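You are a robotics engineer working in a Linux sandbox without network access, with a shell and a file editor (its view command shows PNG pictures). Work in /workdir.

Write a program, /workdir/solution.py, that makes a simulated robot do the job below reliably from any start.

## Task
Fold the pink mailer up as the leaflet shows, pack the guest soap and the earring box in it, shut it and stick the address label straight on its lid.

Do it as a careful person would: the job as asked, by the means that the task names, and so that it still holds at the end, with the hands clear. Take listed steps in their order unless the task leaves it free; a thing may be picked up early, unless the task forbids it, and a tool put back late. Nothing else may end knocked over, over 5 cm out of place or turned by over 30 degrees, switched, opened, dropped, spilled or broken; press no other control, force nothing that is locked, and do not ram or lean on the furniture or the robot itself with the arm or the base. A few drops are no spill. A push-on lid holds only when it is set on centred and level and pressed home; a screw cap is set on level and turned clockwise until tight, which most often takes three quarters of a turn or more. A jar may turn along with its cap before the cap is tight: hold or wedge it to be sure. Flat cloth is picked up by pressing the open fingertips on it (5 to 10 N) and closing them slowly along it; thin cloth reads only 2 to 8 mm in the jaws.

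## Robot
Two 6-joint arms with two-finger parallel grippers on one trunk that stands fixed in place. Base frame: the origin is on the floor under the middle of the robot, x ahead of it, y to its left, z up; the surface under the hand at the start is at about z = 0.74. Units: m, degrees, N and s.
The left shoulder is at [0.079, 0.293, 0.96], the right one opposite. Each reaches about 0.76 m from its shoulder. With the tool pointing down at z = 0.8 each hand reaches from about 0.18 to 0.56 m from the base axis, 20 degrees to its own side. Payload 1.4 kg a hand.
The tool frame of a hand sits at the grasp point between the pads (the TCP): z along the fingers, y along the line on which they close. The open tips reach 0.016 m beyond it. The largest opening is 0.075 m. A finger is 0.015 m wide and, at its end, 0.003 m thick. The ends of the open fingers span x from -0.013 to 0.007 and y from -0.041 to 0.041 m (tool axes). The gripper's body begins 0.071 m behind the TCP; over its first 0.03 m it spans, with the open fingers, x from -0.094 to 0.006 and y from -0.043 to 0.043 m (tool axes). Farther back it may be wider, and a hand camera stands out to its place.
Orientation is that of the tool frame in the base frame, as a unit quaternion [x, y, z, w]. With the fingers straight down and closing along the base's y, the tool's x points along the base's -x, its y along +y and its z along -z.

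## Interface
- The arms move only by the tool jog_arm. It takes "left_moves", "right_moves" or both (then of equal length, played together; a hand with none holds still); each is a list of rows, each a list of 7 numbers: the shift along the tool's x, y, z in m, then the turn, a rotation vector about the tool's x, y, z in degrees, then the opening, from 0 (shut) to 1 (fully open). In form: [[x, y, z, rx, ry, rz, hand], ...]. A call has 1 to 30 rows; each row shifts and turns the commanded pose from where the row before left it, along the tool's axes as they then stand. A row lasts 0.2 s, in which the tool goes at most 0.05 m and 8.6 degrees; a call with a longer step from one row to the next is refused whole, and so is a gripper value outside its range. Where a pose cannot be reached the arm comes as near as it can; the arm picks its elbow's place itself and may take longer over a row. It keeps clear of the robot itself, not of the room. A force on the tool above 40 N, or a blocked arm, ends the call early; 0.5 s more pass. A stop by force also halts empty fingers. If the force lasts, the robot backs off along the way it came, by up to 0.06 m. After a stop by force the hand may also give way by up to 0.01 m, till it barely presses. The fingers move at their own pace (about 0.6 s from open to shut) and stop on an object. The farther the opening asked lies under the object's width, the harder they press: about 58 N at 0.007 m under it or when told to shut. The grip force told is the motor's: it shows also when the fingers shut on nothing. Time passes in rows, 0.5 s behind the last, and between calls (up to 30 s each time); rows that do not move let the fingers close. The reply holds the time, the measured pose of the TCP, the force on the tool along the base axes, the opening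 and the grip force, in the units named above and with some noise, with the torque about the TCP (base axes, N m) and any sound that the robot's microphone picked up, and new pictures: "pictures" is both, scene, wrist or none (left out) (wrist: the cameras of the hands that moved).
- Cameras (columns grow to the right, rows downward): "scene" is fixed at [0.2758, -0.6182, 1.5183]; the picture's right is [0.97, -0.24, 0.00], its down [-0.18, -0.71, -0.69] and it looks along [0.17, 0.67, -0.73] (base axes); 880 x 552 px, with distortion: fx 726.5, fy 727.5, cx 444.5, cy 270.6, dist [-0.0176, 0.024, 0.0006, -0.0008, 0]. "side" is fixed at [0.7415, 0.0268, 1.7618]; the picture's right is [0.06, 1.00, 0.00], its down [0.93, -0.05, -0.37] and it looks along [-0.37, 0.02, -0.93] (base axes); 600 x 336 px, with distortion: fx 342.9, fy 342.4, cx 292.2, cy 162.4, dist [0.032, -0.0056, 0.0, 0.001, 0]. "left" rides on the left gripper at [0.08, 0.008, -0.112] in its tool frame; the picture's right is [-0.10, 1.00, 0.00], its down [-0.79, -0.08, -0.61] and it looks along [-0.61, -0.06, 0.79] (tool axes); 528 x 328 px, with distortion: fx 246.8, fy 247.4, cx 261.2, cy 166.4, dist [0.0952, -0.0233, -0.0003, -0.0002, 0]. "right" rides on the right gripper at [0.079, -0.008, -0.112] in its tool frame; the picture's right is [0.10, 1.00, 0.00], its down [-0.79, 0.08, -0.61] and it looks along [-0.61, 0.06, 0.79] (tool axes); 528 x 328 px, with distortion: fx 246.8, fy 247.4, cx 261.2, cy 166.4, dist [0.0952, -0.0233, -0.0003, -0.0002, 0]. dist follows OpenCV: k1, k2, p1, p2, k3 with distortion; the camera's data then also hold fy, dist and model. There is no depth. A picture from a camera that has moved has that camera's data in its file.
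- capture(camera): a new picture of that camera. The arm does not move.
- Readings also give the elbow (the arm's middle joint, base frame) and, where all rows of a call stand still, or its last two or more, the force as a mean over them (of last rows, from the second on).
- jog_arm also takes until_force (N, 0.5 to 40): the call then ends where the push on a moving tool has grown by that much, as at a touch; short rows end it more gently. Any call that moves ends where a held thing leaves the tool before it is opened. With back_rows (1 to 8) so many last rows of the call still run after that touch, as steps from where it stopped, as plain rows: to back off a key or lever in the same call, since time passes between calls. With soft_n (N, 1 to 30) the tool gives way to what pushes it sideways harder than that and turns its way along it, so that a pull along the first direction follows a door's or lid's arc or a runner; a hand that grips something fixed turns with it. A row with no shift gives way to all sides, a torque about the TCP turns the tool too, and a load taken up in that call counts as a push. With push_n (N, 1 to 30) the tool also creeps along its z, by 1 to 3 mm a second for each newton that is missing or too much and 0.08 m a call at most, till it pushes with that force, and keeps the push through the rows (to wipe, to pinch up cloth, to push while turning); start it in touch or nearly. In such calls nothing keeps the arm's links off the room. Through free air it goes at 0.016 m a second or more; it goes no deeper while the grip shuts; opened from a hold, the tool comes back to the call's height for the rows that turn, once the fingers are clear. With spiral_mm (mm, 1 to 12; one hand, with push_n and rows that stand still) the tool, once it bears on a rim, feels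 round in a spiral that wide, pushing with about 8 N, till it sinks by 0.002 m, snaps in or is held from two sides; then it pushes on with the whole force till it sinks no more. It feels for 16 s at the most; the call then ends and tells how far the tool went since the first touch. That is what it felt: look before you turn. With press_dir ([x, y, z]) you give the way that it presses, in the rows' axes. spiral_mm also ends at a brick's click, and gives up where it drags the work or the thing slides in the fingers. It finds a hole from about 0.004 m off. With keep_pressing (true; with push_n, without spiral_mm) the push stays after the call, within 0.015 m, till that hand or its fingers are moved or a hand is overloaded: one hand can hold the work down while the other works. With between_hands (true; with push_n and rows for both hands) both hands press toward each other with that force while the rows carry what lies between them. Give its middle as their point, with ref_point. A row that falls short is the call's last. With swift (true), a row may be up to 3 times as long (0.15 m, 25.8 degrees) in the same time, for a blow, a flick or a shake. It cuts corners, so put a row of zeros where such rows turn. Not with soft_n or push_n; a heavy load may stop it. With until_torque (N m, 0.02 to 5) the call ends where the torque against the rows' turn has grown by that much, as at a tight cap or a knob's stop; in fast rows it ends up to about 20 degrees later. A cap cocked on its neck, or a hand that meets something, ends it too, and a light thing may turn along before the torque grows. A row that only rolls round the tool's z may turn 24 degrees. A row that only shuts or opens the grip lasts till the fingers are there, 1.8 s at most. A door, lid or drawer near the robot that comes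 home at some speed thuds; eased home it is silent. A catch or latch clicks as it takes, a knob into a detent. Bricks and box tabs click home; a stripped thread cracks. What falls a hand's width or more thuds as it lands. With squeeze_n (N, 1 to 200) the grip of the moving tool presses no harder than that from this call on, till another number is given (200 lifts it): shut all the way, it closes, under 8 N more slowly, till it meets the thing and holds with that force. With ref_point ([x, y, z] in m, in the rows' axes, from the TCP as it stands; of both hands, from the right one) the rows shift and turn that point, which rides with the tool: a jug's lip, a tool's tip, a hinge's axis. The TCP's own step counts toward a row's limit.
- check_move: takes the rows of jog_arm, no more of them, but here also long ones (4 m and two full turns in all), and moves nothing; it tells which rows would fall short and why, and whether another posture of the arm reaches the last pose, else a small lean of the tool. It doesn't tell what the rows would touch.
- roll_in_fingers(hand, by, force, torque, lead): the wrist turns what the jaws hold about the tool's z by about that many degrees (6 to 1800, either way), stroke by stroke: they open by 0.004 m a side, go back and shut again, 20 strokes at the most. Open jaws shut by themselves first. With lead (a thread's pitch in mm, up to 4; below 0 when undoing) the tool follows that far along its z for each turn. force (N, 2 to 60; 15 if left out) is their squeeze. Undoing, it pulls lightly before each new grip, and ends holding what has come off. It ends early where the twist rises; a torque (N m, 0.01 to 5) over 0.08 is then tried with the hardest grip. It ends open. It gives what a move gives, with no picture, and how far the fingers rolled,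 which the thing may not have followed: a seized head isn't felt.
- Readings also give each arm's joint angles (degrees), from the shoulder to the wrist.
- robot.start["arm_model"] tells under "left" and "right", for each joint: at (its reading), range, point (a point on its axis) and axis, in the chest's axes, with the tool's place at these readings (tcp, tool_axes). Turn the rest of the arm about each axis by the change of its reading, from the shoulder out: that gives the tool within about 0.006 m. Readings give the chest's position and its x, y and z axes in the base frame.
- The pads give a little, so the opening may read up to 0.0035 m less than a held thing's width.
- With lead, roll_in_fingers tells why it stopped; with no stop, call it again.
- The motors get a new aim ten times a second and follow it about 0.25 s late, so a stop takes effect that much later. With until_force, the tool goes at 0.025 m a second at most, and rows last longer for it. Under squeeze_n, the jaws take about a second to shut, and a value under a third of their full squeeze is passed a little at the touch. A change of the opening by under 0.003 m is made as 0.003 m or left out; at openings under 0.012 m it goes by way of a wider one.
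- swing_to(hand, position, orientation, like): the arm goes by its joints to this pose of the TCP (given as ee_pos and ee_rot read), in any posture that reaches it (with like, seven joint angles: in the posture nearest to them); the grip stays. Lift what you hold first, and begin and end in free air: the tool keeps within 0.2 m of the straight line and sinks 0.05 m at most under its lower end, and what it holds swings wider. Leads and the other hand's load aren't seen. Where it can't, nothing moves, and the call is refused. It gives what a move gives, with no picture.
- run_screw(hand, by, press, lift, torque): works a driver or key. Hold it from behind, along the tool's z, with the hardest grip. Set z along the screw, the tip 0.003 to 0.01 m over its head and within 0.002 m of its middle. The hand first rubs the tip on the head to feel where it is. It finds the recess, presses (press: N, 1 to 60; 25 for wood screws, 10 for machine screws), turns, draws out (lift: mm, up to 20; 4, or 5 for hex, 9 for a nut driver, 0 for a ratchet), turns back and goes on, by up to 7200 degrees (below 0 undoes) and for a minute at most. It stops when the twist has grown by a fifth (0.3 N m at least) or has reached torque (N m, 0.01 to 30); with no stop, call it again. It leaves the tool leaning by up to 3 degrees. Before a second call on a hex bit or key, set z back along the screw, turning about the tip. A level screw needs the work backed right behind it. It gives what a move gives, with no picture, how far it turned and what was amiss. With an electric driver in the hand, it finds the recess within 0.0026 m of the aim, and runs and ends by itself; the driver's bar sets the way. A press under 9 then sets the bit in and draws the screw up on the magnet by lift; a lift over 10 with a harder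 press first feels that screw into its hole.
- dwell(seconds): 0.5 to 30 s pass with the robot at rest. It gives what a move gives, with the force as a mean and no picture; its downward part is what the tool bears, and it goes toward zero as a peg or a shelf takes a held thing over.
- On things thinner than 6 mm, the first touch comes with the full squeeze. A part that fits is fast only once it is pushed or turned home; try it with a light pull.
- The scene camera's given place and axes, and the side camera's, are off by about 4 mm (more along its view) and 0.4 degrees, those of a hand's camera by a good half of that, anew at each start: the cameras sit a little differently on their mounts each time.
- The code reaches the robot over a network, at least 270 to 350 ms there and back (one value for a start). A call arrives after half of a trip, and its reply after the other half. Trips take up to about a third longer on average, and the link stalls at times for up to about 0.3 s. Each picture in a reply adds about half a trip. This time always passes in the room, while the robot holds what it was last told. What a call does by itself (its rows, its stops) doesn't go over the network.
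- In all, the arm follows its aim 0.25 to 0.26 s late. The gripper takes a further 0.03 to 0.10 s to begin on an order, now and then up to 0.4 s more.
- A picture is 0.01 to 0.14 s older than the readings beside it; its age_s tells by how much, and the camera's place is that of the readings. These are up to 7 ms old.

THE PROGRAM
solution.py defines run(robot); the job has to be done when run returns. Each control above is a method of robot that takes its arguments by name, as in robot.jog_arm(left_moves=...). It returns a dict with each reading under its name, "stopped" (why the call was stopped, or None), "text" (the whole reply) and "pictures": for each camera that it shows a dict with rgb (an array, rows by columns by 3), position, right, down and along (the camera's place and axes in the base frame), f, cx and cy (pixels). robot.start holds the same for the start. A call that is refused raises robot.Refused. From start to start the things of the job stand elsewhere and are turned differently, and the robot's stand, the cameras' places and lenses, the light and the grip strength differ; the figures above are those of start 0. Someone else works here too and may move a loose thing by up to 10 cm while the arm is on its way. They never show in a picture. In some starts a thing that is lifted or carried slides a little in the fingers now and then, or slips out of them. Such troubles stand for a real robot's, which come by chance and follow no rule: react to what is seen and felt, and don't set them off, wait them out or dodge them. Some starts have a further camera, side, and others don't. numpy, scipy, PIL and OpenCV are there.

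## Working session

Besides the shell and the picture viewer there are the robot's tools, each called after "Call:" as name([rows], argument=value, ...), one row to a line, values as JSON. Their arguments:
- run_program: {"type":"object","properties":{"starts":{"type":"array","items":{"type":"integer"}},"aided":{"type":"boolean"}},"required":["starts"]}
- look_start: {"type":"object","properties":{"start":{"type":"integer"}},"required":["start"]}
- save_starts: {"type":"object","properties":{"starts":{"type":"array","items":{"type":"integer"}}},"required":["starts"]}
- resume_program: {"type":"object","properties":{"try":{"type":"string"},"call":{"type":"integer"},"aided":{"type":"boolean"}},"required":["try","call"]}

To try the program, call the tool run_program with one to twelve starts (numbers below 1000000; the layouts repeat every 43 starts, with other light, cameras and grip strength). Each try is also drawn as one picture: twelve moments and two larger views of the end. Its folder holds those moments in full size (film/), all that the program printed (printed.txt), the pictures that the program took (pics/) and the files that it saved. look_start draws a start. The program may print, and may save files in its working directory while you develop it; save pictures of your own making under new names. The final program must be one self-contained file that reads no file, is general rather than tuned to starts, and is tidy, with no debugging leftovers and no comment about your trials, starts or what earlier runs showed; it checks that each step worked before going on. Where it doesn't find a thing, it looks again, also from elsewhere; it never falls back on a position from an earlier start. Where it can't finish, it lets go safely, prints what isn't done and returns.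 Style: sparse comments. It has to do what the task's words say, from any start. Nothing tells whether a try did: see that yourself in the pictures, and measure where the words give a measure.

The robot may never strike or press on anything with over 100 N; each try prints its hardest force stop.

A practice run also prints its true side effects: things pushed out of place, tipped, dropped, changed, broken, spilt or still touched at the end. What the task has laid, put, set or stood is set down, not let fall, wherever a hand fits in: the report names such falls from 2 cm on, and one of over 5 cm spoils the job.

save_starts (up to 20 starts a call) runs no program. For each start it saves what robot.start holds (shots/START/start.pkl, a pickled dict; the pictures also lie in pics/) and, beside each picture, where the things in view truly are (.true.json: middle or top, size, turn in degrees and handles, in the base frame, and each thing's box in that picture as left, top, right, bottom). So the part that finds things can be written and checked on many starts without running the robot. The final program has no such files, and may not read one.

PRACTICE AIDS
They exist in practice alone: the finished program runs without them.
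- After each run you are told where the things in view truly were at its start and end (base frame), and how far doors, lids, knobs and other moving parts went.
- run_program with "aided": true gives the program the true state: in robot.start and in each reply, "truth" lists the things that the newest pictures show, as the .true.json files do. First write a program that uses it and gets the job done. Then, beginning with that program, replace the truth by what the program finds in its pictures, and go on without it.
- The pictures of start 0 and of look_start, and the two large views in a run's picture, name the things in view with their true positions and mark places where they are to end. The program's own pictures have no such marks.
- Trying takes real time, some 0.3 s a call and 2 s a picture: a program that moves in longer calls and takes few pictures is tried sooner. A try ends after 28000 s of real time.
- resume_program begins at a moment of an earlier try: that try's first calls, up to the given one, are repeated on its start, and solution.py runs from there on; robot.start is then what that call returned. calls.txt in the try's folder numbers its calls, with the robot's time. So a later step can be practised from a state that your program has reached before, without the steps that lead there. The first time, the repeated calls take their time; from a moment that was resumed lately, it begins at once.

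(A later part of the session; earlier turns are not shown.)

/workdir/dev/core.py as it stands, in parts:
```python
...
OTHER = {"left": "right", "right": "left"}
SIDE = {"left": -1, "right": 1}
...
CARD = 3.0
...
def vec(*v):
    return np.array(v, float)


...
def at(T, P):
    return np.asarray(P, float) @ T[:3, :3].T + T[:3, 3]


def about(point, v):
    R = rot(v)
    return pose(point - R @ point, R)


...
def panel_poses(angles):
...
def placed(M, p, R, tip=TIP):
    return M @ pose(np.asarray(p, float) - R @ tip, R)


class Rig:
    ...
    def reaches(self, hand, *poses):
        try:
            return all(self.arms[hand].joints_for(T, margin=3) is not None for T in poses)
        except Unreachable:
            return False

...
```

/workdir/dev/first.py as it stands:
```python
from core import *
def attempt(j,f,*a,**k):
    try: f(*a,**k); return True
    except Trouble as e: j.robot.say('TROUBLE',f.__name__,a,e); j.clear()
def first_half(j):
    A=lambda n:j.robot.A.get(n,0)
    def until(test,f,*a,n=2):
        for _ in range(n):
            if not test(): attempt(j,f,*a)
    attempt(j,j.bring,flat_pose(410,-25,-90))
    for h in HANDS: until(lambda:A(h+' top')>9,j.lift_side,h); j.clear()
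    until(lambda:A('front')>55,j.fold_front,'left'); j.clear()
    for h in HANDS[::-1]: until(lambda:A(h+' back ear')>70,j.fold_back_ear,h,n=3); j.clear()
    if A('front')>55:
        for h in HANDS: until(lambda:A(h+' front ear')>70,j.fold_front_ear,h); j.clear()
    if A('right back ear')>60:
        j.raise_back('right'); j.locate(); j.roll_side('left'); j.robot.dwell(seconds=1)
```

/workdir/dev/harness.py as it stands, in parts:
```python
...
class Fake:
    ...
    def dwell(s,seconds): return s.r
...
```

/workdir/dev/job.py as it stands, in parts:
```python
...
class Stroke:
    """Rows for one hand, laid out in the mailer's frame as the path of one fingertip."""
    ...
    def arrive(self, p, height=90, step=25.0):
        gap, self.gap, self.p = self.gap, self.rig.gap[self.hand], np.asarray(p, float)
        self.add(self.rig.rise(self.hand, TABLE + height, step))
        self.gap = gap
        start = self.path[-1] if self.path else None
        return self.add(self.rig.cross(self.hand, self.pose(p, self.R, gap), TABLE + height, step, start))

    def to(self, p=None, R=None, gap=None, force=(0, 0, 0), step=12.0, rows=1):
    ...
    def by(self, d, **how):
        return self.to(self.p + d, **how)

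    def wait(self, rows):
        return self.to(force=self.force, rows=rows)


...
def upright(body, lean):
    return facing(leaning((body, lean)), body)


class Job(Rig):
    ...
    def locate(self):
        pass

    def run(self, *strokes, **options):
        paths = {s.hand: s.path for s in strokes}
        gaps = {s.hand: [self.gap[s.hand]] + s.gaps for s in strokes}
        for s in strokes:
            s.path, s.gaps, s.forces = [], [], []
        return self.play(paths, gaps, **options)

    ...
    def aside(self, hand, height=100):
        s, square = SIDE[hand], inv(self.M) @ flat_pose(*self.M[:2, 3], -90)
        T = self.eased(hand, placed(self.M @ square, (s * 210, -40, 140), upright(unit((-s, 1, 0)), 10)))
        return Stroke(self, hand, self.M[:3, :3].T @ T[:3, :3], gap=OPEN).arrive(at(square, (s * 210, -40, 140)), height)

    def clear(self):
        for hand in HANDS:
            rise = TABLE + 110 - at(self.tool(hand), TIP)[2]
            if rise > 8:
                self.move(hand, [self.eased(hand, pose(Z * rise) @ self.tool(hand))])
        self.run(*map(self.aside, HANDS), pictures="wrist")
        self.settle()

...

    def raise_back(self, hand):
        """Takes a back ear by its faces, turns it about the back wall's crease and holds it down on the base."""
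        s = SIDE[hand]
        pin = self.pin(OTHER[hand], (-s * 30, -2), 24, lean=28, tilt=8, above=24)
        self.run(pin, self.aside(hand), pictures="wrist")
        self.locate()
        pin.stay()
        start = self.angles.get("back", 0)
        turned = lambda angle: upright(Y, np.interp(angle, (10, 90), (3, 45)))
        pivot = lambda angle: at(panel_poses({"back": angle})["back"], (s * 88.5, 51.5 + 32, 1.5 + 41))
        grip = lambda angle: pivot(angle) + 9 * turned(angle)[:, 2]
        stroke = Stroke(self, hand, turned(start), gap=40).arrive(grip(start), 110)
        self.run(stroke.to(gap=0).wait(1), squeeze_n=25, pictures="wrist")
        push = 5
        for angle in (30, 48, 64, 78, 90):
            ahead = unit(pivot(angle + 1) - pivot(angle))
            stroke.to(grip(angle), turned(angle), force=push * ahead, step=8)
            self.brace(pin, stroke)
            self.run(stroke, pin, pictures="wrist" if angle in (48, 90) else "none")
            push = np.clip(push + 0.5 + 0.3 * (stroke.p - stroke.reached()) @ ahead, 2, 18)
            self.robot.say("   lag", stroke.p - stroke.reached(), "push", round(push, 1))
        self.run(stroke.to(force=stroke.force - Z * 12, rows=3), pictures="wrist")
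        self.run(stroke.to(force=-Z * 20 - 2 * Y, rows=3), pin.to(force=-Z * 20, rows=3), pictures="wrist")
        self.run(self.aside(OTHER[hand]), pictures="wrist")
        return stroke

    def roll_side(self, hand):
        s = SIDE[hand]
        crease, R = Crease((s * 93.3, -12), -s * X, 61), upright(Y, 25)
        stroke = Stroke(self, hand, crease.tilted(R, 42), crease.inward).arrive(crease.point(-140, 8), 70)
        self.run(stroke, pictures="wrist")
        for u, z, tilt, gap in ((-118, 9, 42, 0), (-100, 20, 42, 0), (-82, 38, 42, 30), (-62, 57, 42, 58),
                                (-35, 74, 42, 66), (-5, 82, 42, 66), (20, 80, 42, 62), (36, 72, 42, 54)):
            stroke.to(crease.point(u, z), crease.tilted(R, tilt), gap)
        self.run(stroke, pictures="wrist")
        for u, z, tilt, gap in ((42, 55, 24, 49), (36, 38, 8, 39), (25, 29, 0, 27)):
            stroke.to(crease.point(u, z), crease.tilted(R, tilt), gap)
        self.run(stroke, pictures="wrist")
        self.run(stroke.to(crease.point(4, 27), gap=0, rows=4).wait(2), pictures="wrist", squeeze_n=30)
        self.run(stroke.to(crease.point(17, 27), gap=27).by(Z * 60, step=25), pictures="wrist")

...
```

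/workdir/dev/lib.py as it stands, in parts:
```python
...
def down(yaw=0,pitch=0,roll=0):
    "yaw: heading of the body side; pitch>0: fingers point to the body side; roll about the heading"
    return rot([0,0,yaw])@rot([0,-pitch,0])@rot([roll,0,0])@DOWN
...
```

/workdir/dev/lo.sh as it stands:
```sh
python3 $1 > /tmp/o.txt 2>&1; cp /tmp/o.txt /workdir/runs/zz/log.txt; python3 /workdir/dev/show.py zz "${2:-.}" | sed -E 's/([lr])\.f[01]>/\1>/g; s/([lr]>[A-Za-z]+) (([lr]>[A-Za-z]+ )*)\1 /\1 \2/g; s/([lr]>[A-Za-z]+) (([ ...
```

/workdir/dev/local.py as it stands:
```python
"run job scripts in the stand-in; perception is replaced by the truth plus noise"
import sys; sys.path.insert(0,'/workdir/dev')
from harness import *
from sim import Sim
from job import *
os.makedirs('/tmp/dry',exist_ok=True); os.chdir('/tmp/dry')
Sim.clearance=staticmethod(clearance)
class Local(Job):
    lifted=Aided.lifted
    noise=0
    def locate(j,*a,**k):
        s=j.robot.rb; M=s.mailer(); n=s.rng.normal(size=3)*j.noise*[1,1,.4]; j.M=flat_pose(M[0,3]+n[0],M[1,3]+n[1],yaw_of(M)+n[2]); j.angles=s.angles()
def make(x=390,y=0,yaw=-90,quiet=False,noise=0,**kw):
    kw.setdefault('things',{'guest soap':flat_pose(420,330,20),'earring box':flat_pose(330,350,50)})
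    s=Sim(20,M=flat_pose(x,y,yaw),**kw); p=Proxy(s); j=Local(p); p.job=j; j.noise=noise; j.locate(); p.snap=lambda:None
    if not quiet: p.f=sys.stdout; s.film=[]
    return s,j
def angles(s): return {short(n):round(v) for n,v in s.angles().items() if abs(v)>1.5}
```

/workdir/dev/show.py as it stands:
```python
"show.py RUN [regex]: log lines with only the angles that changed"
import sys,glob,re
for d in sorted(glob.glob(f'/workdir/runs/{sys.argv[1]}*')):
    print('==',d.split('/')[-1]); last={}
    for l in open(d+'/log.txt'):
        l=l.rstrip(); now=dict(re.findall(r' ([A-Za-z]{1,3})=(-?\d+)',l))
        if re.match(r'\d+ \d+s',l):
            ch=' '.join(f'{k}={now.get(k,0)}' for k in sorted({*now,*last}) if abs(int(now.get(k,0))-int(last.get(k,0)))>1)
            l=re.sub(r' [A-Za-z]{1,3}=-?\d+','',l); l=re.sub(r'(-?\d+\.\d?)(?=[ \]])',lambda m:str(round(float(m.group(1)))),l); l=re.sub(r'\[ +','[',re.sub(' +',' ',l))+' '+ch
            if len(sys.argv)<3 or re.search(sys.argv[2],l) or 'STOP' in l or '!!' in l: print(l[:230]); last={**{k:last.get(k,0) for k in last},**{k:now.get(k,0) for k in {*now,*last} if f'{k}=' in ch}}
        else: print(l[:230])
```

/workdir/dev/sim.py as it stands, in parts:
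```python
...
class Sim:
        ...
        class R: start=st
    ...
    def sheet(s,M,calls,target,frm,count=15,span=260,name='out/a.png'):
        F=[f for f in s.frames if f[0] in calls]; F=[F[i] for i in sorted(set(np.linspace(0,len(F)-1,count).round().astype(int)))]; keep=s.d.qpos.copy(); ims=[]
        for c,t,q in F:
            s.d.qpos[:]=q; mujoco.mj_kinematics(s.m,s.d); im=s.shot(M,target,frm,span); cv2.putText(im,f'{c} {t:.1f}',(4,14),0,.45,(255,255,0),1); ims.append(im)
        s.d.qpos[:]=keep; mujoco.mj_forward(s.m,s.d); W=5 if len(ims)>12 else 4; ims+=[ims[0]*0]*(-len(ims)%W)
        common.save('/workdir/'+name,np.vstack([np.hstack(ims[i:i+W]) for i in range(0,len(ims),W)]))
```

View /workdir/out/a.png

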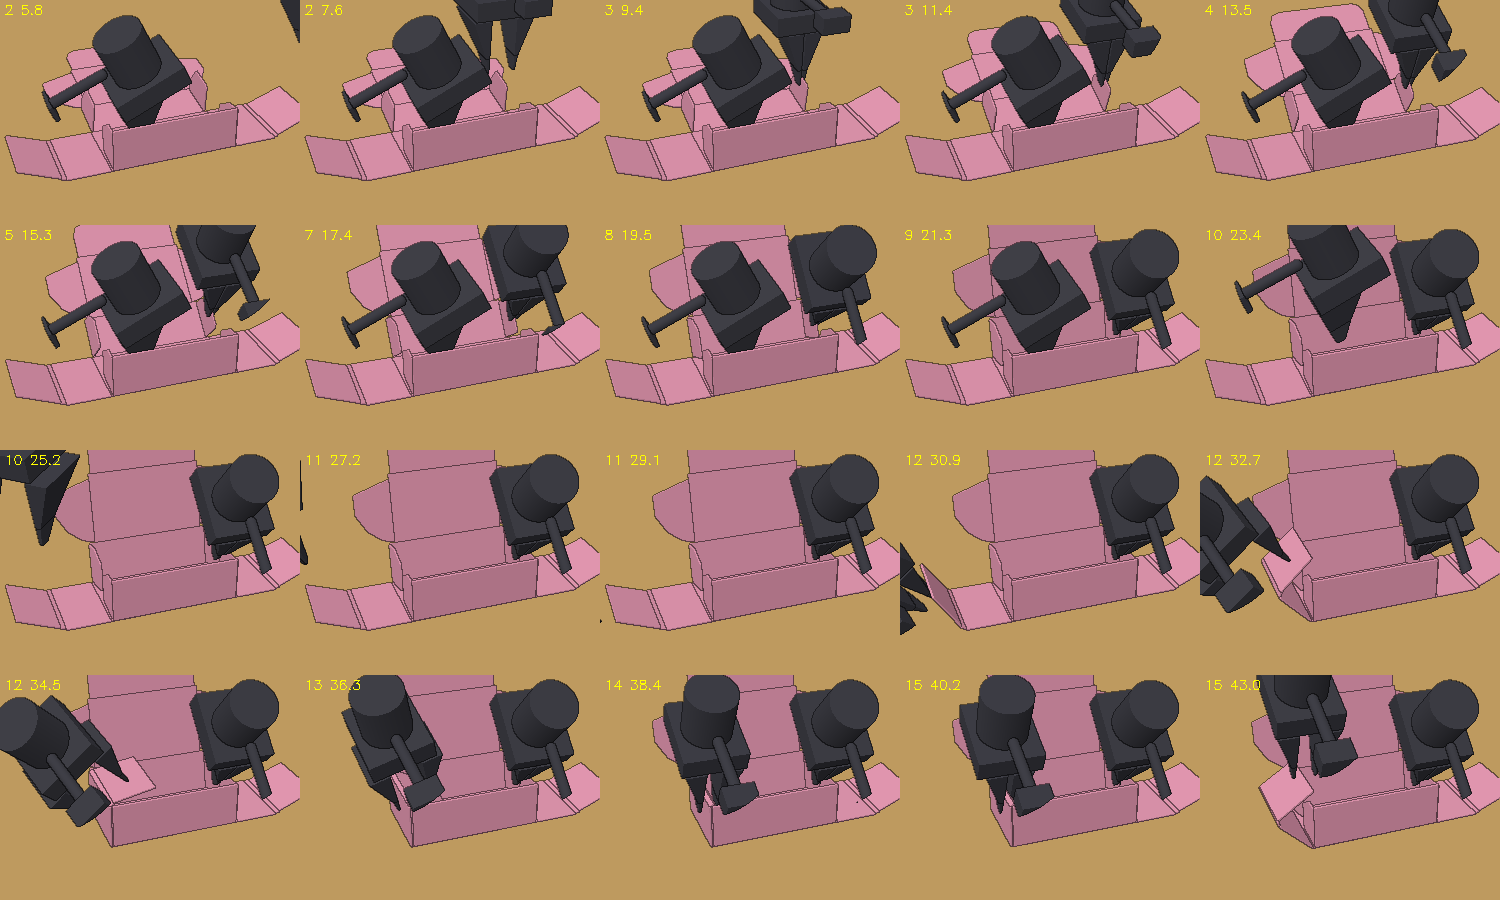

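```bash
cd /workdir && python3 dev/show.py 023 'raise' | cut -c1-150 | head -40; python3 dev/show.py 024 'raise' | cut -c1-150 | head -40
```

```text
== 023_start18
TROUBLE fold_front ('left',) the front does not lift
28 78s fold_front:211 l[-22 -32 85] F[-2 -5 0] w75 r[20 123 8] F[0 1 -2] w0 M(-11,-5,2) !! left hand out of reach: row 1 (row 1: the arm would meet th
29 80s flick:171 r[16 120 69] F[-1 1 -1] w75 M(-11,-2,2) !! right hand out of reac: row 4 (row 4: the arm would meet the other arm; short by 0.039 m a
30 81s flick:175 r[17 120 69] F[-1 1 -2] w75 M(-11,-2,2) !! right hand out of reac: row 1 (row 1: the arm would meet the other arm; short by 0.041 m a
31 82s flick:178 r[17 120 70] F[0 0 -1] w75 M(-11,-2,2) !! right hand out of reac: row 1 (row 1: the arm would meet the other arm; short by 0.037 m an
32 83s flick:181 r[17 118 71] F[-4 6 -2] w75 M(-11,-2,2) !! right hand out of reac: row 1 (row 1: the arm would meet the other arm; short by 0.035 m a
33 84s flick:171 r[17 118 70] F[0 2 -2] w75 M(-11,-2,2) !! right hand out of reac: row 1 (row 1: the arm would meet the other arm; short by 0.043 m an
34 86s flick:175 r[17 118 71] F[-1 2 -1] w75 M(-11,-2,2) !! right hand out of reac: row 1 (row 1: the arm would meet the other arm; short by 0.041 m a
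35 86s flick:178 r[17 118 71] F[-1 2 -1] w75 M(-11,-2,2) !! right hand out of reac: row 1 (row 1: the arm would meet the other arm; short by 0.043 m a
36 88s flick:181 r[17 118 71 ] F[-1 2 -2] w75 M(-11,-2,2) !! right hand out of reac: row 1 (row 1: the arm would meet the other arm; short by 0.037 m 
37 89s flick:171 r[17 118 71] F[0 1 -1] w75 M(-11,-2,2) !! right hand out of reac: row 1 (row 1: the arm would meet the other arm; short by 0.044 m an
38 90s flick:175 r[17 118 71] F[-1 0 -2] w75 M(-11,-2,2) !! right hand out of reac: row 1 (row 1: the arm would meet the other arm; short by 0.043 m a
39 91s flick:178 r[17 118 71] F[-1 0 -2] w75 M(-11,-2,2) !! right hand out of reac: row 1 (row 1: the arm would meet the other arm; short by 0.037 m a
40 92s flick:181 r[17 118 71] F[-1 0 0] w75 M(-11,-2,2) !! right hand out of reac: row 1 (row 1: the arm would meet the other arm; short by 0.038 m an
41 93s flick:171 r[17 118 72] F[0 1 -1] w75 M(-11,-2,2) !! right hand out of reac: row 1 (row 1: the arm would meet the other arm; short by 0.045 m an
42 94s flick:175 r[17 118 72] F[-1 1 0] w75 M(-11,-2,2) !! right hand out of reac: row 1 (row 1: the arm would meet the other arm; short by 0.041 m an
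43 95s flick:178 r[17 118 72] F[0 1 -1] w75 M(-11,-2,2) !! right hand out of reac: row 1 (row 1: the arm would meet the other arm; short by 0.043 m an
44 97s flick:181 r[17 118 72] F[0 1 -1] w75 M(-11,-2,2) !! right hand out of reac: row 1 (row 1: the arm would meet the other arm; short by 0.037 m an
TROUBLE fold_front ('right',) the front does not lift
77 198s raise_back:254 l[-199 -67 139] F[0 4 0] w75 r[210 -2 139] F[0 -1 -1] w75 M(-11,-2,2) LBE=92 LI=9 LT=8 RBE=92 RI=6 RT=14
80 214s raise_back:260 r[88 52 49] F[2 -1 1] w0 M(20,56,1,t7) LBE=85 RI=0
81 216s raise_back:261 l[-84 24 86] F[0 3 -2] w40 M(6,22,2) RI=6
82 219s raise_back:264 l[-200 -60 140] F[0 -2 -2] w75 r[92 20 35] F[-1 0 0] w0 M(6,22,2) LBE=0
wall 816
== 023_start20
TROUBLE fold_front ('left',) the front does not lift
31 89s fold_front:211 l[-11 -14 92] F[-3 -4 0] w0 r[20 133 28] F[0 1 -1] w75 M(7,-10,-2) !! left hand out of reach: row 2 (row 2: the arm would meet t
32 91s flick:171 r[13 140 70 ] F[-3 8 -1] w75 M(7,3,-1) !! right hand out of reac: row 3 (row 3: the arm would meet the other arm; short by 0.037 m an
33 92s flick:175 r[14 140 70] F[-4 8 -1] w75 M(7,3,-1) !! right hand out of reac: row 1 (row 1: the arm would meet the other arm; short by 0.045 m and
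34 93s flick:178 r[14 140 70] F[-3 8 -2] w75 M(7,3,-1) !! right hand out of reac: row 1 (row 1: the arm would meet the other arm; short by 0.037 m and
35 94s flick:181 r[14 140 70] F[-3 8 0] w75 M(7,3,-1) !! right hand out of reac: row 1 (row 1: the arm would meet the other arm; short by 0.039 m and 
36 96s flick:171 r[14 140 70] F[-3 7 0] w75 M(7,3,-1) !! right hand out of reac: row 1 (row 1: the arm would meet the other arm; short by 0.044 m and 
37 97s flick:175 r[14 140 70] F[-3 8 -1] w75 M(7,3,-1) !! right hand out of reac: row 1 (row 1: the arm would meet the other arm; short by 0.043 m and
38 98s flick:178 r[14 140 70 ] F[-2 7 -1] w75 M(7,3,-1) !! right hand out of reac: row 1 (row 1: the arm would meet the other arm; short by 0.039 m an
39 99s flick:181 r[14 140 70 ] F[-3 6 -1] w75 M(7,3,-1) !! right hand out of reac: row 1 (row 1: the arm would meet the other arm; short by 0.04 m and
40 100s flick:171 r[14 140 70] F[-2 6 0] w75 M(7,3,-1) !! right hand out of reac: row 1 (row 1: the arm would meet the other arm; short by 0.046 m and
41 101s flick:175 r[14 140 70] F[-2 5 -1] w75 M(7,3,-1) !! right hand out of reac: row 1 (row 1: the arm would meet the other arm; short by 0.043 m an
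42 102s flick:178 r[14 140 70] F[-2 5 -1] w75 M(7,3,-1) !! right hand out of reac: row 1 (row 1: the arm would meet the other arm; short by 0.038 m an
43 103s flick:181 r[14 140 70] F[-2 5 -2] w75 M(7,3,-1) !! right hand out of reac: row 1 (row 1: the arm would meet the other arm; short by 0.04 m and
== 024_start18
TROUBLE fold_front ('left',) the front does not lift
TROUBLE fold_front ('left',) the front does not lift
84 240s raise_back:255 l[-43 -18 6 ] F[-1 -1 16] w0 r[209 -8 140] F[-1 2 0] w75 M(31,-2,1) LBE=91 LI=6 LT=17 RBE=92 RI=13 RT=10 RW=2
85 247s raise_back:259 r[88 89 31] F[4 -5 0] w2 M(-11,-0,2) RBE=90 RI=0
86 253s raise_back:262 r[96 41 47] F[4 4 6] w3 M(-6,-13,-5) B=30 RBE=92
87 256s raise_back:263 l[-195 -64 140] F[0 0 -1] w75 M(-9,-31,-0) B=24 LBE=0 RI=13
wall 943
== 024_start20
TROUBLE fold_front ('left',) the front does not lift
36 102s flick:188 l[-50 -57 42] F[2 2 -2] w75 M(6,4,-2) STOP row 7 (right hand): the force on the tool passed its limit at 40 
TROUBLE fold_front ('left',) stopped in row 7 (right hand): the force on the tool passed its limit at 40 N (the readings are from after the stop); the
75 222s raise_back:255 l[-42 -16 15] F[0 0 0] w0 r[207 -26 140] F[0 1 0] w75 M(21,-152,-64) STOP row 17 (left hand): the held thing left the tool; the
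76 225s raise_back:255 l[-45 -19 5] F[0 -1 14] w0 r[206 -29 140] F[-1 4 0] w75 M(21,-152,-64) 
77 229s raise_back:259 r[92 90 64 ] F[-1 0 2] w42 M(-0,3,-1) !! right hand out of reac: row 17 (row 17: the arm would meet the robot's body; short by 
Traceback (most recent call last):
  File "/workdir/dev/harness.py", line 83, in runjob
    try: script(j)
         ~~~~~~^^^
  File "solution.py", line 9, in script
    first_half(j)
    ~~~~~~~~~~^^^
  File "/workdir/dev/first.py", line 18, in first_half
    j.raise_back('right'); j.locate(); j.roll_side('left'); j.robot.dwell(seconds=1)
    ~~~~~~~~~~~~^^^^^^^^^
  File "/workdir/dev/job.py", line 259, in raise_back
    self.run(stroke.to(gap=0).wait(1), squeeze_n=15, pictures="wrist")
    ~~~~~~~~^^^^^^^^^^^^^^^^^^^^^^^^^^^^^^^^^^^^^^^^^^^^^^^^^^^^^^^^^^
  File "/workdir/dev/job.py", line 144, in run
    return self.play(paths, gaps, **options)
           ~~~~~~~~~^^^^^^^^^^^^^^^^^^^^^^^^
  File "/workdir/dev/core.py", line 536, in play
    raise Blocked(why)
core.Blocked: row 17 (row 17: the arm would meet the robot's body; short by 0.013 m and 0.0 degrees)

wall 744
== 024_start33
21 61s flick:188 l[-49 -51 51] F[0 0 1] w74 M(2,-1,-1) STOP row 7 (right hand): the force on the tool passed its limit at 40 
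TROUBLE fold_front ('left',) stopped in row 7 (right hand): the force on the tool passed its limit at 40 N (the readings are from after the stop); the
38 102s flick:188 l[-49 -48 50] F[0 0 0] w74 M(2,0,-2) STOP row 7 (right hand): the force on the tool passed its limit at 40 
```

```bash
cd /workdir && python3 - <<'E'
p='/workdir/dev/job.py'; s=open(p).read()
old=s[s.index("    def raise_back(self"):s.index("    def roll_side(self")]
new='''    def take_back_ear(self, hand, angle, spot, lean):
        """Pinches a back ear at a spot (along the wall, off the wall) while the back wall stands at that angle."""
        p = at(panel_poses({"back": angle})["back"], (SIDE[hand] * 88.5, 51.5 + spot[0], spot[1]))
        while lean < 20 and not self.reaches(hand, placed(self.M, p + 40 * Z, upright(Y, lean))):
            lean += 2
        stroke = Stroke(self, hand, upright(Y, lean), gap=36).arrive(p, 115)
        self.run(stroke.to(gap=0).wait(1), squeeze_n=200, pictures="wrist")
        return stroke, lean

    def turn_back(self, stroke, by):
        T = about(vec(0, 51.5, CARD / 2), X * by / 10)
        for _ in range(10):
            stroke.to(at(T, stroke.p), T[:3, :3] @ stroke.R, force=-3 * Z)

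    def raise_back(self, hand):
        """Turns the back wall up by its ears, hand over hand; this hand ends holding it down."""
        first, lean = self.take_back_ear(OTHER[hand], 0, (34, 31), 0)
        angle = 56 - lean
        self.turn_back(first, angle)
        self.run(first, pictures="wrist")
        self.locate()
        second, _ = self.take_back_ear(hand, angle, (38, 27), 4)
        self.run(first.to(gap=36).wait(1).by(-45 * first.R[:, 2], step=25), pictures="wrist")
        self.turn_back(second, 91 - angle)
        self.run(second.to(force=-14 * Z, rows=2), self.aside(OTHER[hand]), pictures="wrist")

'''
s=s.replace(old,new); open(p,'w').write(s)
E
cat > /tmp/a.py <<'E'
import sys; sys.path.insert(0,'/workdir/dev')
from local import *
from first import *
s,j=make(410,-25,-90,impratio=100,angles={'front':90,'back':11,'left back ear':92,'right back ear':92,'left front ear':92,'right front ear':92,'left top':14,'right top':14,'left inner':8,'right inner':8})
j.clear(); j.locate()
j.raise_back('right'); j.locate(); j.roll_side('left'); j.robot.dwell(seconds=1)
n=len(s.film)
s.sheet(j.M,range(n-4,n+1),(-85,0,50),(-0.1,-1,0.5),count=15,span=260)
E
time sh dev/lo.sh /tmp/a.py | cut -c1-200
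```

```text
== zz
1 2s clear:172 l[-209 -38 142] F[0 0 0] w75 r[208 -39 140] F[0 0 0] w75 M(-0,0,-0,t10) B=10 F=90 LBE=92 LFE=92 LI=8 LT=14 RBE=92 RFE=92 RI=8 RT=14
2 6s take_back_ear:303 l[-89 87 32] F[8 -1 0] w2 M(1,2,-0,t10)  l>LBE LBE=89
3 13s raise_back:316 l[-90 51 44] F[1 0 2] w2 M(-1,-15,-1)  l>LBE B=35 LBE=91
4 14s raise_back:316 l[-90 47 46] F[-7 1 1] w2 M(-1,-17,-1)  l>LBE B=37
5 18s take_back_ear:303 r[89 56 49] F[7 2 -2] w1 M(-0,-2,0,t1)  l>LBE r>RBE B=33 RBE=90
6 20s raise_back:319 l[-86 16 76] F[0 0 0] w36 M(-0,-9,0,t4)  l>LBE r>RBE B=27
7 25s raise_back:321 l[-206 -39 140] F[0 0 0] w75 r[90 26 40] F[0 0 13] w2 M(2,-19,2)  r>RBE B=65 RBE=92
8 29s roll_side:327 l[-236 -7 9] F[0 0 0] w-2 M(-0,0,-0)  r>RBE 
9 34s roll_side:331 l[-79 -8 57] F[-1 0 1] w54 M(2,-1,0)  l>LI r>RBE LI=26 LT=57 LW=87
10 38s roll_side:334 l[-80 -5 34] F[-1 0 2] w27 M(2,-0,0)  l>LW l>LI r>RBE LI=93 LT=60 LW=89
11 40s roll_side:335 l[-89 -4 32] F[-1 0 2] w8 M(2,-0,0)  l>LW l>LI r>RBE LFE=90 LI=128 LT=52
12 42s roll_side:336 l[-90 -14 84] F[0 0 -4] w28 M(-9,-5,3,t7)  l>LW l>LI l>LT r>RBE LBE=86 LFE=92 LI=80 LT=40 LW=82 RBE=98 RW=8
13 43s l[-92 -10 87 ] F[0 0 0] w27 r[86 42 40] F[-1 2 9] w2 M(-4,-1,0,t1)  l>LT l>LW l>LI r>RBE B=62 LBE=92 LI=67 LT=33 LW=45 RBE=92 RW=2
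real	0m15.419s
user	0m14.917s
sys	0m0.157s
```

Call:
run_program(starts=[20,18,4,13], aided=true)

```text
start 20: the program ran to its end; ended at 173 s after 58 calls; force stops 0; side effects: order mailer right back ear is still touched; order mailer left inner is still touched; picture: runs/025_start20/film.png
truly, at the start (base frame, m): pink mailer middle [0.438, 0.045, 0.741], turned -86.0 degrees; guest soap middle [0.679, 0.22, 0.749], turned 51.0 degrees; pink mailer inside top [0.442, 0.046, 0.743], turned -86.0 degrees; earring box middle [0.375, 0.306, 0.749], turned -77.0 degrees; address label middle [0.61, -0.24, 0.815], turned -64.0 degrees; pink mailer right front ear middle [0.365, -0.073, 0.741], turned to -0.0 degrees (shut 90.0, open 0.0); pink mailer front wall middle [0.356, 0.04, 0.741], turned to 0.0 degrees (shut 90.0, open 0.0); pink mailer left front ear middle [0.349, 0.152, 0.741], turned to -0.0 degrees (shut 90.0, open 0.0); pink mailer left inner wall middle [0.424, 0.236, 0.741], turned to -0.0 degrees (shut 90.0, open 0.0); pink mailer left wall top middle [0.426, 0.203, 0.741], turned to -0.0 degrees (shut 90.0, open 0.0); pink mailer left outer wall middle [0.429, 0.169, 0.741], turned to -0.0 degrees (shut 90.0, open 0.0); pink mailer right outer wall middle [0.446, -0.078, 0.741], turned to -0.0 degrees (shut 90.0, open 0.0); pink mailer right wall top middle [0.449, -0.112, 0.741], turned to -0.0 degrees (shut 90.0, open 0.0); pink mailer right inner wall middle [0.451, -0.145, 0.741], turned to -0.0 degrees (shut 90.0, open 0.0); pink mailer left back ear middle [0.51, 0.163, 0.741], turned to 0.0 degrees (shut 90.0, open 0.0); pink mailer right back ear middle [0.526, -0.061, 0.741], turned to 0.0 degrees (shut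 90.0, open 0.0)
truly, at the end (base frame, m): pink mailer middle [0.406, -0.021, 0.741], turned -92.0 degrees; guest soap middle [0.679, 0.22, 0.749], turned 51.0 degrees; pink mailer inside top [0.41, -0.021, 0.743], turned -92.0 degrees; earring box middle [0.375, 0.306, 0.749], turned -77.0 degrees; address label middle [0.61, -0.24, 0.815], turned -64.0 degrees; pink mailer right back ear middle [0.433, -0.111, 0.771], turned to 91.1 degrees (shut 90.0, open 0.0); pink mailer left inner wall middle [0.409, 0.075, 0.812], turned to 35.9 degrees (shut 90.0, open 0.0); pink mailer left wall top middle [0.41, 0.103, 0.796], turned to 60.8 degrees (shut 90.0, open 0.0); pink mailer right outer wall middle [0.403, -0.145, 0.742], turned to 0.1 degrees (shut 90.0, open 0.0); pink mailer left lid wing middle [0.461, 0.082, 0.852], turned to -0.1 degrees (shut 90.0, open 0.0); pink mailer right lid wing middle [0.455, -0.127, 0.853], turned to 0.0 degrees (shut 90.0, open 0.0); pink mailer left outer wall middle [0.409, 0.089, 0.767], turned to 57.8 degrees (shut 90.0, open 0.0); pink mailer left back ear middle [0.438, 0.068, 0.771], turned to 89.2 degrees (shut 90.0, open 0.0); pink mailer right wall top middle [0.402, -0.179, 0.742], turned to 13.3 degrees (shut 90.0, open 0.0); pink mailer back wall middle [0.458, -0.022, 0.772], turned to 89.7 degrees (shut 90.0, open 0.0); pink mailer right inner wall middle [0.401, -0.21, 0.754], turned to 7.5 degrees (shut 90.0, open 0.0)
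truly, parts that move: pink mailer right front ear turns from 90 (shut) to 0 (open) degrees: -0 at the start, -0 to 0.1 on the way, 0.1 at the end; pink mailer front wall turns from 90 (shut) to 0 (open) degrees: 0 at the start, 0 to 0.2 on the way, 0.2 at the end; pink mailer left front ear turns from 90 (shut) to 0 (open) degrees: -0 at the start, -0 to -0 on the way, 0 at the end; pink mailer left inner wall turns from 90 (shut) to 0 (open) degrees: -0 at the start, -0 to 66.4 on the way, 35.9 at the end; pink mailer left wall top turns from 90 (shut) to 0 (open) degrees: -0 at the start, -0 to 99.6 on the way, 60.8 at the end; pink mailer left outer wall turns from 90 (shut) to 0 (open) degrees: -0 at the start, -0 to 90.5 on the way, 57.8 at the end; pink mailer right outer wall turns from 90 (shut) to 0 (open) degrees: -0 at the start, -0 to 0.1 on the way, 0.1 at the end; pink mailer right wall top turns from 90 (shut) to 0 (open) degrees: -0 at the start, -0 to 36.7 on the way, 13.3 at the end

start 18: the program ran to its end; ended at 310 s after 109 calls; force stops 0; side effects: order mailer right back ear is still touched; picture: runs/025_start18/film.png
truly, at the start (base frame, m): pink mailer middle [0.361, -0.016, 0.741], turned -96.0 degrees; guest soap middle [0.591, 0.206, 0.749], turned 6.0 degrees; pink mailer inside top [0.365, -0.017, 0.743], turned -96.0 degrees; earring box middle [0.331, 0.255, 0.749], turned -107.0 degrees; address label middle [0.414, -0.447, 0.815], turned -123.0 degrees; pink mailer right outer wall middle [0.348, -0.14, 0.741], turned to -0.0 degrees (shut 90.0, open 0.0); pink mailer left front ear middle [0.293, 0.104, 0.741], turned to -0.0 degrees (shut 90.0, open 0.0); pink mailer right front ear middle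 [0.269, -0.12, 0.741], turned to -0.0 degrees (shut 90.0, open 0.0); pink mailer right wall top middle [0.344, -0.173, 0.741], turned to -0.0 degrees (shut 90.0, open 0.0); pink mailer left outer wall middle [0.374, 0.107, 0.741], turned to -0.0 degrees (shut 90.0, open 0.0); pink mailer right inner wall middle [0.341, -0.206, 0.741], turned to -0.0 degrees (shut 90.0, open 0.0); pink mailer left wall top middle [0.378, 0.141, 0.741], turned to -0.0 degrees (shut 90.0, open 0.0); pink mailer front wall middle [0.28, -0.008, 0.741], turned to 0.0 degrees (shut 90.0, open 0.0); pink mailer left inner wall middle [0.381, 0.174, 0.741], turned to -0.0 degrees (shut 90.0, open 0.0); pink mailer right back ear middle [0.429, -0.137, 0.741], turned to 0.0 degrees (shut 90.0, open 0.0); pink mailer left back ear middle [0.453, 0.087, 0.741], turned to 0.0 degrees (shut 90.0, open 0.0)
truly, at the end (base frame, m): pink mailer middle [0.409, -0.032, 0.742], turned -98.0 degrees; guest soap middle [0.591, 0.206, 0.749], turned 6.0 degrees; pink mailer inside top [0.413, -0.033, 0.743], turned -98.0 degrees; earring box middle [0.331, 0.255, 0.749], turned -107.0 degrees; address label middle [0.414, -0.447, 0.815], turned -123.0 degrees; pink mailer right back ear middle [0.426, -0.126, 0.771], turned to 87.5 degrees (shut 90.0, open 0.0); pink mailer left inner wall middle [0.42, 0.052, 0.808], turned to 50.1 degrees (shut 90.0, open 0.0); pink mailer right front ear middle [0.365, -0.115, 0.773], turned to 95.8 degrees (shut 90.0, open 0.0); pink mailer left wall top middle [0.424, 0.083, 0.801], turned to 54.8 degrees (shut 90.0, open 0.0); pink mailer right outer wall middle [0.392, -0.155, 0.742], turned to 1.2 degrees (shut 90.0, open 0.0); pink mailer left front ear middle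 [0.389, 0.061, 0.773], turned to 88.9 degrees (shut 90.0, open 0.0); pink mailer right lid wing middle [0.447, -0.143, 0.852], turned to 0.1 degrees (shut 90.0, open 0.0); pink mailer left outer wall middle [0.423, 0.072, 0.77], turned to 65.9 degrees (shut 90.0, open 0.0); pink mailer right wall top middle [0.388, -0.189, 0.743], turned to 9.3 degrees (shut 90.0, open 0.0); pink mailer left lid wing middle [0.468, 0.064, 0.853], turned to 17.2 degrees (shut 90.0, open 0.0); pink mailer left back ear middle [0.45, 0.053, 0.771], turned to 89.5 degrees (shut 90.0, open 0.0)
truly, parts that move: pink mailer right outer wall turns from 90 (shut) to 0 (open) degrees: -0 at the start, -0 to 13.9 on the way, 1.2 at the end; pink mailer left front ear turns from 90 (shut) to 0 (open) degrees: -0 at the start, -78.9 to 172 on the way, 88.9 at the end; pink mailer right front ear turns from 90 (shut) to 0 (open) degrees: -0 at the start, -78.9 to 172 on the way, 95.8 at the end; pink mailer right wall top turns from 90 (shut) to 0 (open) degrees: -0 at the start, -0 to 28.4 on the way, 9.3 at the end; pink mailer left outer wall turns from 90 (shut) to 0 (open) degrees: -0 at the start, -0 to 90.5 on the way, 65.9 at the end; pink mailer right inner wall turns from 90 (shut) to 0 (open) degrees: -0 at the start, -0 to 35.1 on the way, 13 at the end; pink mailer left wall top turns from 90 (shut) to 0 (open) degrees: -0 at the start, -0 to 90 on the way, 54.8 at the end; pink mailer front wall turns from 90 (shut) to 0 (open) degrees: 0 at the start, 0 to 161.7 on the way, 83.7 at the end

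start 4: the program ran to its end; ended at 354 s after 126 calls; force stops 0; side effects: none; picture: runs/025_start4/film.png
truly, at the start (base frame, m): pink mailer middle [0.468, 0.057, 0.741], turned -105.0 degrees; guest soap middle [0.55, 0.389, 0.749], turned 145.0 degrees; pink mailer inside top [0.472, 0.056, 0.743], turned -105.0 degrees; earring box middle [0.404, 0.296, 0.749], turned -113.0 degrees; address label middle [0.543, -0.255, 0.815], turned -104.0 degrees; pink mailer left front ear middle [0.418, 0.186, 0.741], turned to -0.0 degrees (shut 90.0, open 0.0); pink mailer right front ear middle [0.362, -0.031, 0.741], turned to -0.0 degrees (shut 90.0, open 0.0); pink mailer front wall middle [0.389, 0.078, 0.741], turned to 0.0 degrees (shut 90.0, open 0.0); pink mailer left outer wall middle [0.499, 0.177, 0.741], turned to -0.0 degrees (shut 90.0, open 0.0); pink mailer left wall top middle [0.508, 0.21, 0.741], turned to -0.0 degrees (shut 90.0, open 0.0); pink mailer left inner wall middle [0.516, 0.242, 0.741], turned to -0.0 degrees (shut 90.0, open 0.0); pink mailer right inner wall middle [0.42, -0.127, 0.741], turned to -0.0 degrees (shut 90.0, open 0.0); pink mailer right wall top middle [0.429, -0.095, 0.741], turned to -0.0 degrees (shut 90.0, open 0.0); pink mailer right outer wall middle [0.437, -0.063, 0.741], turned to -0.0 degrees (shut 90.0, open 0.0); pink mailer left back ear middle [0.574, 0.146, 0.741], turned to 0.0 degrees (shut 90.0, open 0.0); pink mailer right back ear middle [0.518, -0.072, 0.741], turned to 0.0 degrees (shut 90.0, open 0.0)
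truly, at the end (base frame, m): pink mailer middle [0.374, 0.035, 0.751], turned -122.0 degrees; guest soap middle [0.55, 0.389, 0.749], turned 145.0 degrees; pink mailer inside top [0.378, 0.033, 0.751], turned -122.0 degrees; earring box middle [0.404, 0.296, 0.749], turned -113.0 degrees; address label middle [0.543, -0.255, 0.815], turned -104.0 degrees; pink mailer left front ear middle [0.38, 0.157, 0.791], turned to -42.3 degrees (shut 90.0, open 0.0); pink mailer right inner wall middle [0.277, -0.127, 0.764], turned to 7.4 degrees (shut 90.0, open 0.0); pink mailer right wall top middle [0.292, -0.1, 0.752], turned to 14.2 degrees (shut 90.0, open 0.0); pink mailer right back ear middle [0.383, -0.103, 0.742], turned to 0.0 degrees (shut 90.0, open 0.0); pink mailer right outer wall middle [0.309, -0.071, 0.751], turned to 0.8 degrees (shut 90.0, open 0.0); pink mailer right front ear middle [0.268, -0.024, 0.791], turned to -42.3 degrees (shut 90.0, open 0.0); pink mailer left inner wall middle [0.476, 0.194, 0.765], turned to 11.8 degrees (shut 90.0, open 0.0); pink mailer right lid wing middle [0.457, -0.139, 0.742], turned to 0.0 degrees (shut 90.0, open 0.0); pink mailer left wall top middle [0.458, 0.169, 0.754], turned to 7.7 degrees (shut 90.0, open 0.0); pink mailer left outer wall middle [0.44, 0.14, 0.752], turned to 2.4 degrees (shut 90.0, open 0.0); pink mailer front wall middle [0.337, 0.058, 0.789], turned to 91.8 degrees (shut 90.0, open 0.0)
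truly, parts that move: pink mailer left front ear turns from 90 (shut) to 0 (open) degrees: -0 at the start, -78.9 to -0 on the way, -42.3 at the end; pink mailer right front ear turns from 90 (shut) to 0 (open) degrees: -0 at the start, -78.9 to -0 on the way, -42.3 at the end; pink mailer front wall turns from 90 (shut) to 0 (open) degrees: 0 at the start, 0 to 162.2 on the way, 91.8 at the end; pink mailer left outer wall turns from 90 (shut) to 0 (open) degrees: -0 at the start, -0 to 16.8 on the way, 2.4 at the end; pink mailer left wall top turns from 90 (shut) to 0 (open) degrees: -0 at the start, -0 to 25 on the way, 7.7 at the end; pink mailer left inner wall turns from 90 (shut) to 0 (open) degrees: -0 at the start, -0 to 31.6 on the way, 11.8 at the end; pink mailer right inner wall turns from 90 (shut) to 0 (open) degrees: -0 at the start, -0 to 24.2 on the way, 7.4 at the end; pink mailer right wall top turns from 90 (shut) to 0 (open) degrees: -0 at the start, -0 to 37.5 on the way, 14.2 at the end

start 13: the program ran to its end; ended at 255 s after 89 calls; force stops 1, the hardest at 62 N; side effects: order mailer right back ear is still touched; order mailer left inner is still touched; picture: runs/025_start13/film.png
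truly, at the start (base frame, m): pink mailer middle [0.351, 0.052, 0.741], turned -112.0 degrees; guest soap middle [0.466, 0.409, 0.749], turned 110.0 degrees; pink mailer inside top [0.354, 0.051, 0.743], turned -112.0 degrees; earring box middle [0.607, 0.202, 0.749], turned 167.0 degrees; address label middle [0.523, -0.252, 0.815], turned -118.0 degrees; pink mailer left front ear middle [0.317, 0.186, 0.741], turned to -0.0 degrees (shut 90.0, open 0.0); pink mailer left outer wall middle [0.396, 0.167, 0.741], turned to -0.0 degrees (shut 90.0, open 0.0); pink mailer left wall top middle [0.409, 0.199, 0.741], turned to -0.0 degrees (shut 90.0, open 0.0); pink mailer left inner wall middle [0.421, 0.23, 0.741], turned to -0.0 degrees (shut 90.0, open 0.0); pink mailer front wall middle [0.275, 0.082, 0.741], turned to 0.0 degrees (shut 90.0, open 0.0); pink mailer left back ear middle [0.467, 0.127, 0.741], turned to 0.0 degrees (shut 90.0, open 0.0); pink mailer right front ear middle [0.234, -0.023, 0.741], turned to -0.0 degrees (shut 90.0, open 0.0); pink mailer right outer wall middle [0.305, -0.063, 0.741], turned to -0.0 degrees (shut 90.0, open 0.0); pink mailer right wall top middle [0.292, -0.095, 0.741], turned to -0.0 degrees (shut 90.0, open 0.0); pink mailer right inner wall middle [0.28, -0.125, 0.741], turned to -0.0 degrees (shut 90.0, open 0.0); pink mailer back wall middle [0.427, 0.022, 0.741], turned to -0.0 degrees (shut 90.0, open 0.0)
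truly, at the end (base frame, m): pink mailer middle [0.385, -0.037, 0.741], turned -115.0 degrees; guest soap middle [0.466, 0.409, 0.749], turned 110.0 degrees; pink mailer inside top [0.389, -0.039, 0.743], turned -115.0 degrees; earring box middle [0.607, 0.202, 0.749], turned 167.0 degrees; address label middle [0.523, -0.252, 0.815], turned -118.0 degrees; pink mailer right back ear middle [0.373, -0.131, 0.77], turned to 87.9 degrees (shut 90.0, open 0.0); pink mailer left inner wall middle [0.425, 0.048, 0.81], turned to 43.0 degrees (shut 90.0, open 0.0); pink mailer right outer wall middle [0.333, -0.15, 0.742], turned to 1.7 degrees (shut 90.0, open 0.0); pink mailer left wall top middle [0.437, 0.075, 0.797], turned to 58.2 degrees (shut 90.0, open 0.0); pink mailer left outer wall middle [0.431, 0.062, 0.768], turned to 58.6 degrees (shut 90.0, open 0.0); pink mailer right lid wing middle [0.388, -0.153, 0.853], turned to 0.1 degrees (shut 90.0, open 0.0); pink mailer left lid wing middle [0.476, 0.036, 0.852], turned to -0.7 degrees (shut 90.0, open 0.0); pink mailer right wall top middle [0.319, -0.18, 0.744], turned to 9.5 degrees (shut 90.0, open 0.0); pink mailer left back ear middle [0.449, 0.033, 0.77], turned to 89.3 degrees (shut 90.0, open 0.0); pink mailer back wall middle [0.432, -0.058, 0.772], turned to 90.8 degrees (shut 90.0, open 0.0); pink mailer right inner wall middle [0.306, -0.208, 0.757], turned to 13.1 degrees (shut 90.0, open 0.0)
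truly, parts that move: pink mailer left front ear turns from 90 (shut) to 0 (open) degrees: -0 at the start, -0 to 0.1 on the way, 0.1 at the end; pink mailer left outer wall turns from 90 (shut) to 0 (open) degrees: -0 at the start, -0 to 90.4 on the way, 58.6 at the end; pink mailer left wall top turns from 90 (shut) to 0 (open) degrees: -0 at the start, -0 to 98.4 on the way, 58.2 at the end; pink mailer left inner wall turns from 90 (shut) to 0 (open) degrees: -0 at the start, -0 to 78.6 on the way, 43 at the end; pink mailer front wall turns from 90 (shut) to 0 (open) degrees: 0 at the start, 0 to 7.4 on the way, 0.1 at the end; pink mailer left back ear turns from 90 (shut) to 0 (open) degrees: 0 at the start, 0 to 172 on the way, 89.3 at the end; pink mailer right front ear turns from 90 (shut) to 0 (open) degrees: -0 at the start, -0 to 1.2 on the way, 1.2 at the end; pink mailer right outer wall turns from 90 (shut) to 0 (open) degrees: -0 at the start, -0 to 14 on the way, 1.7 at the end
```

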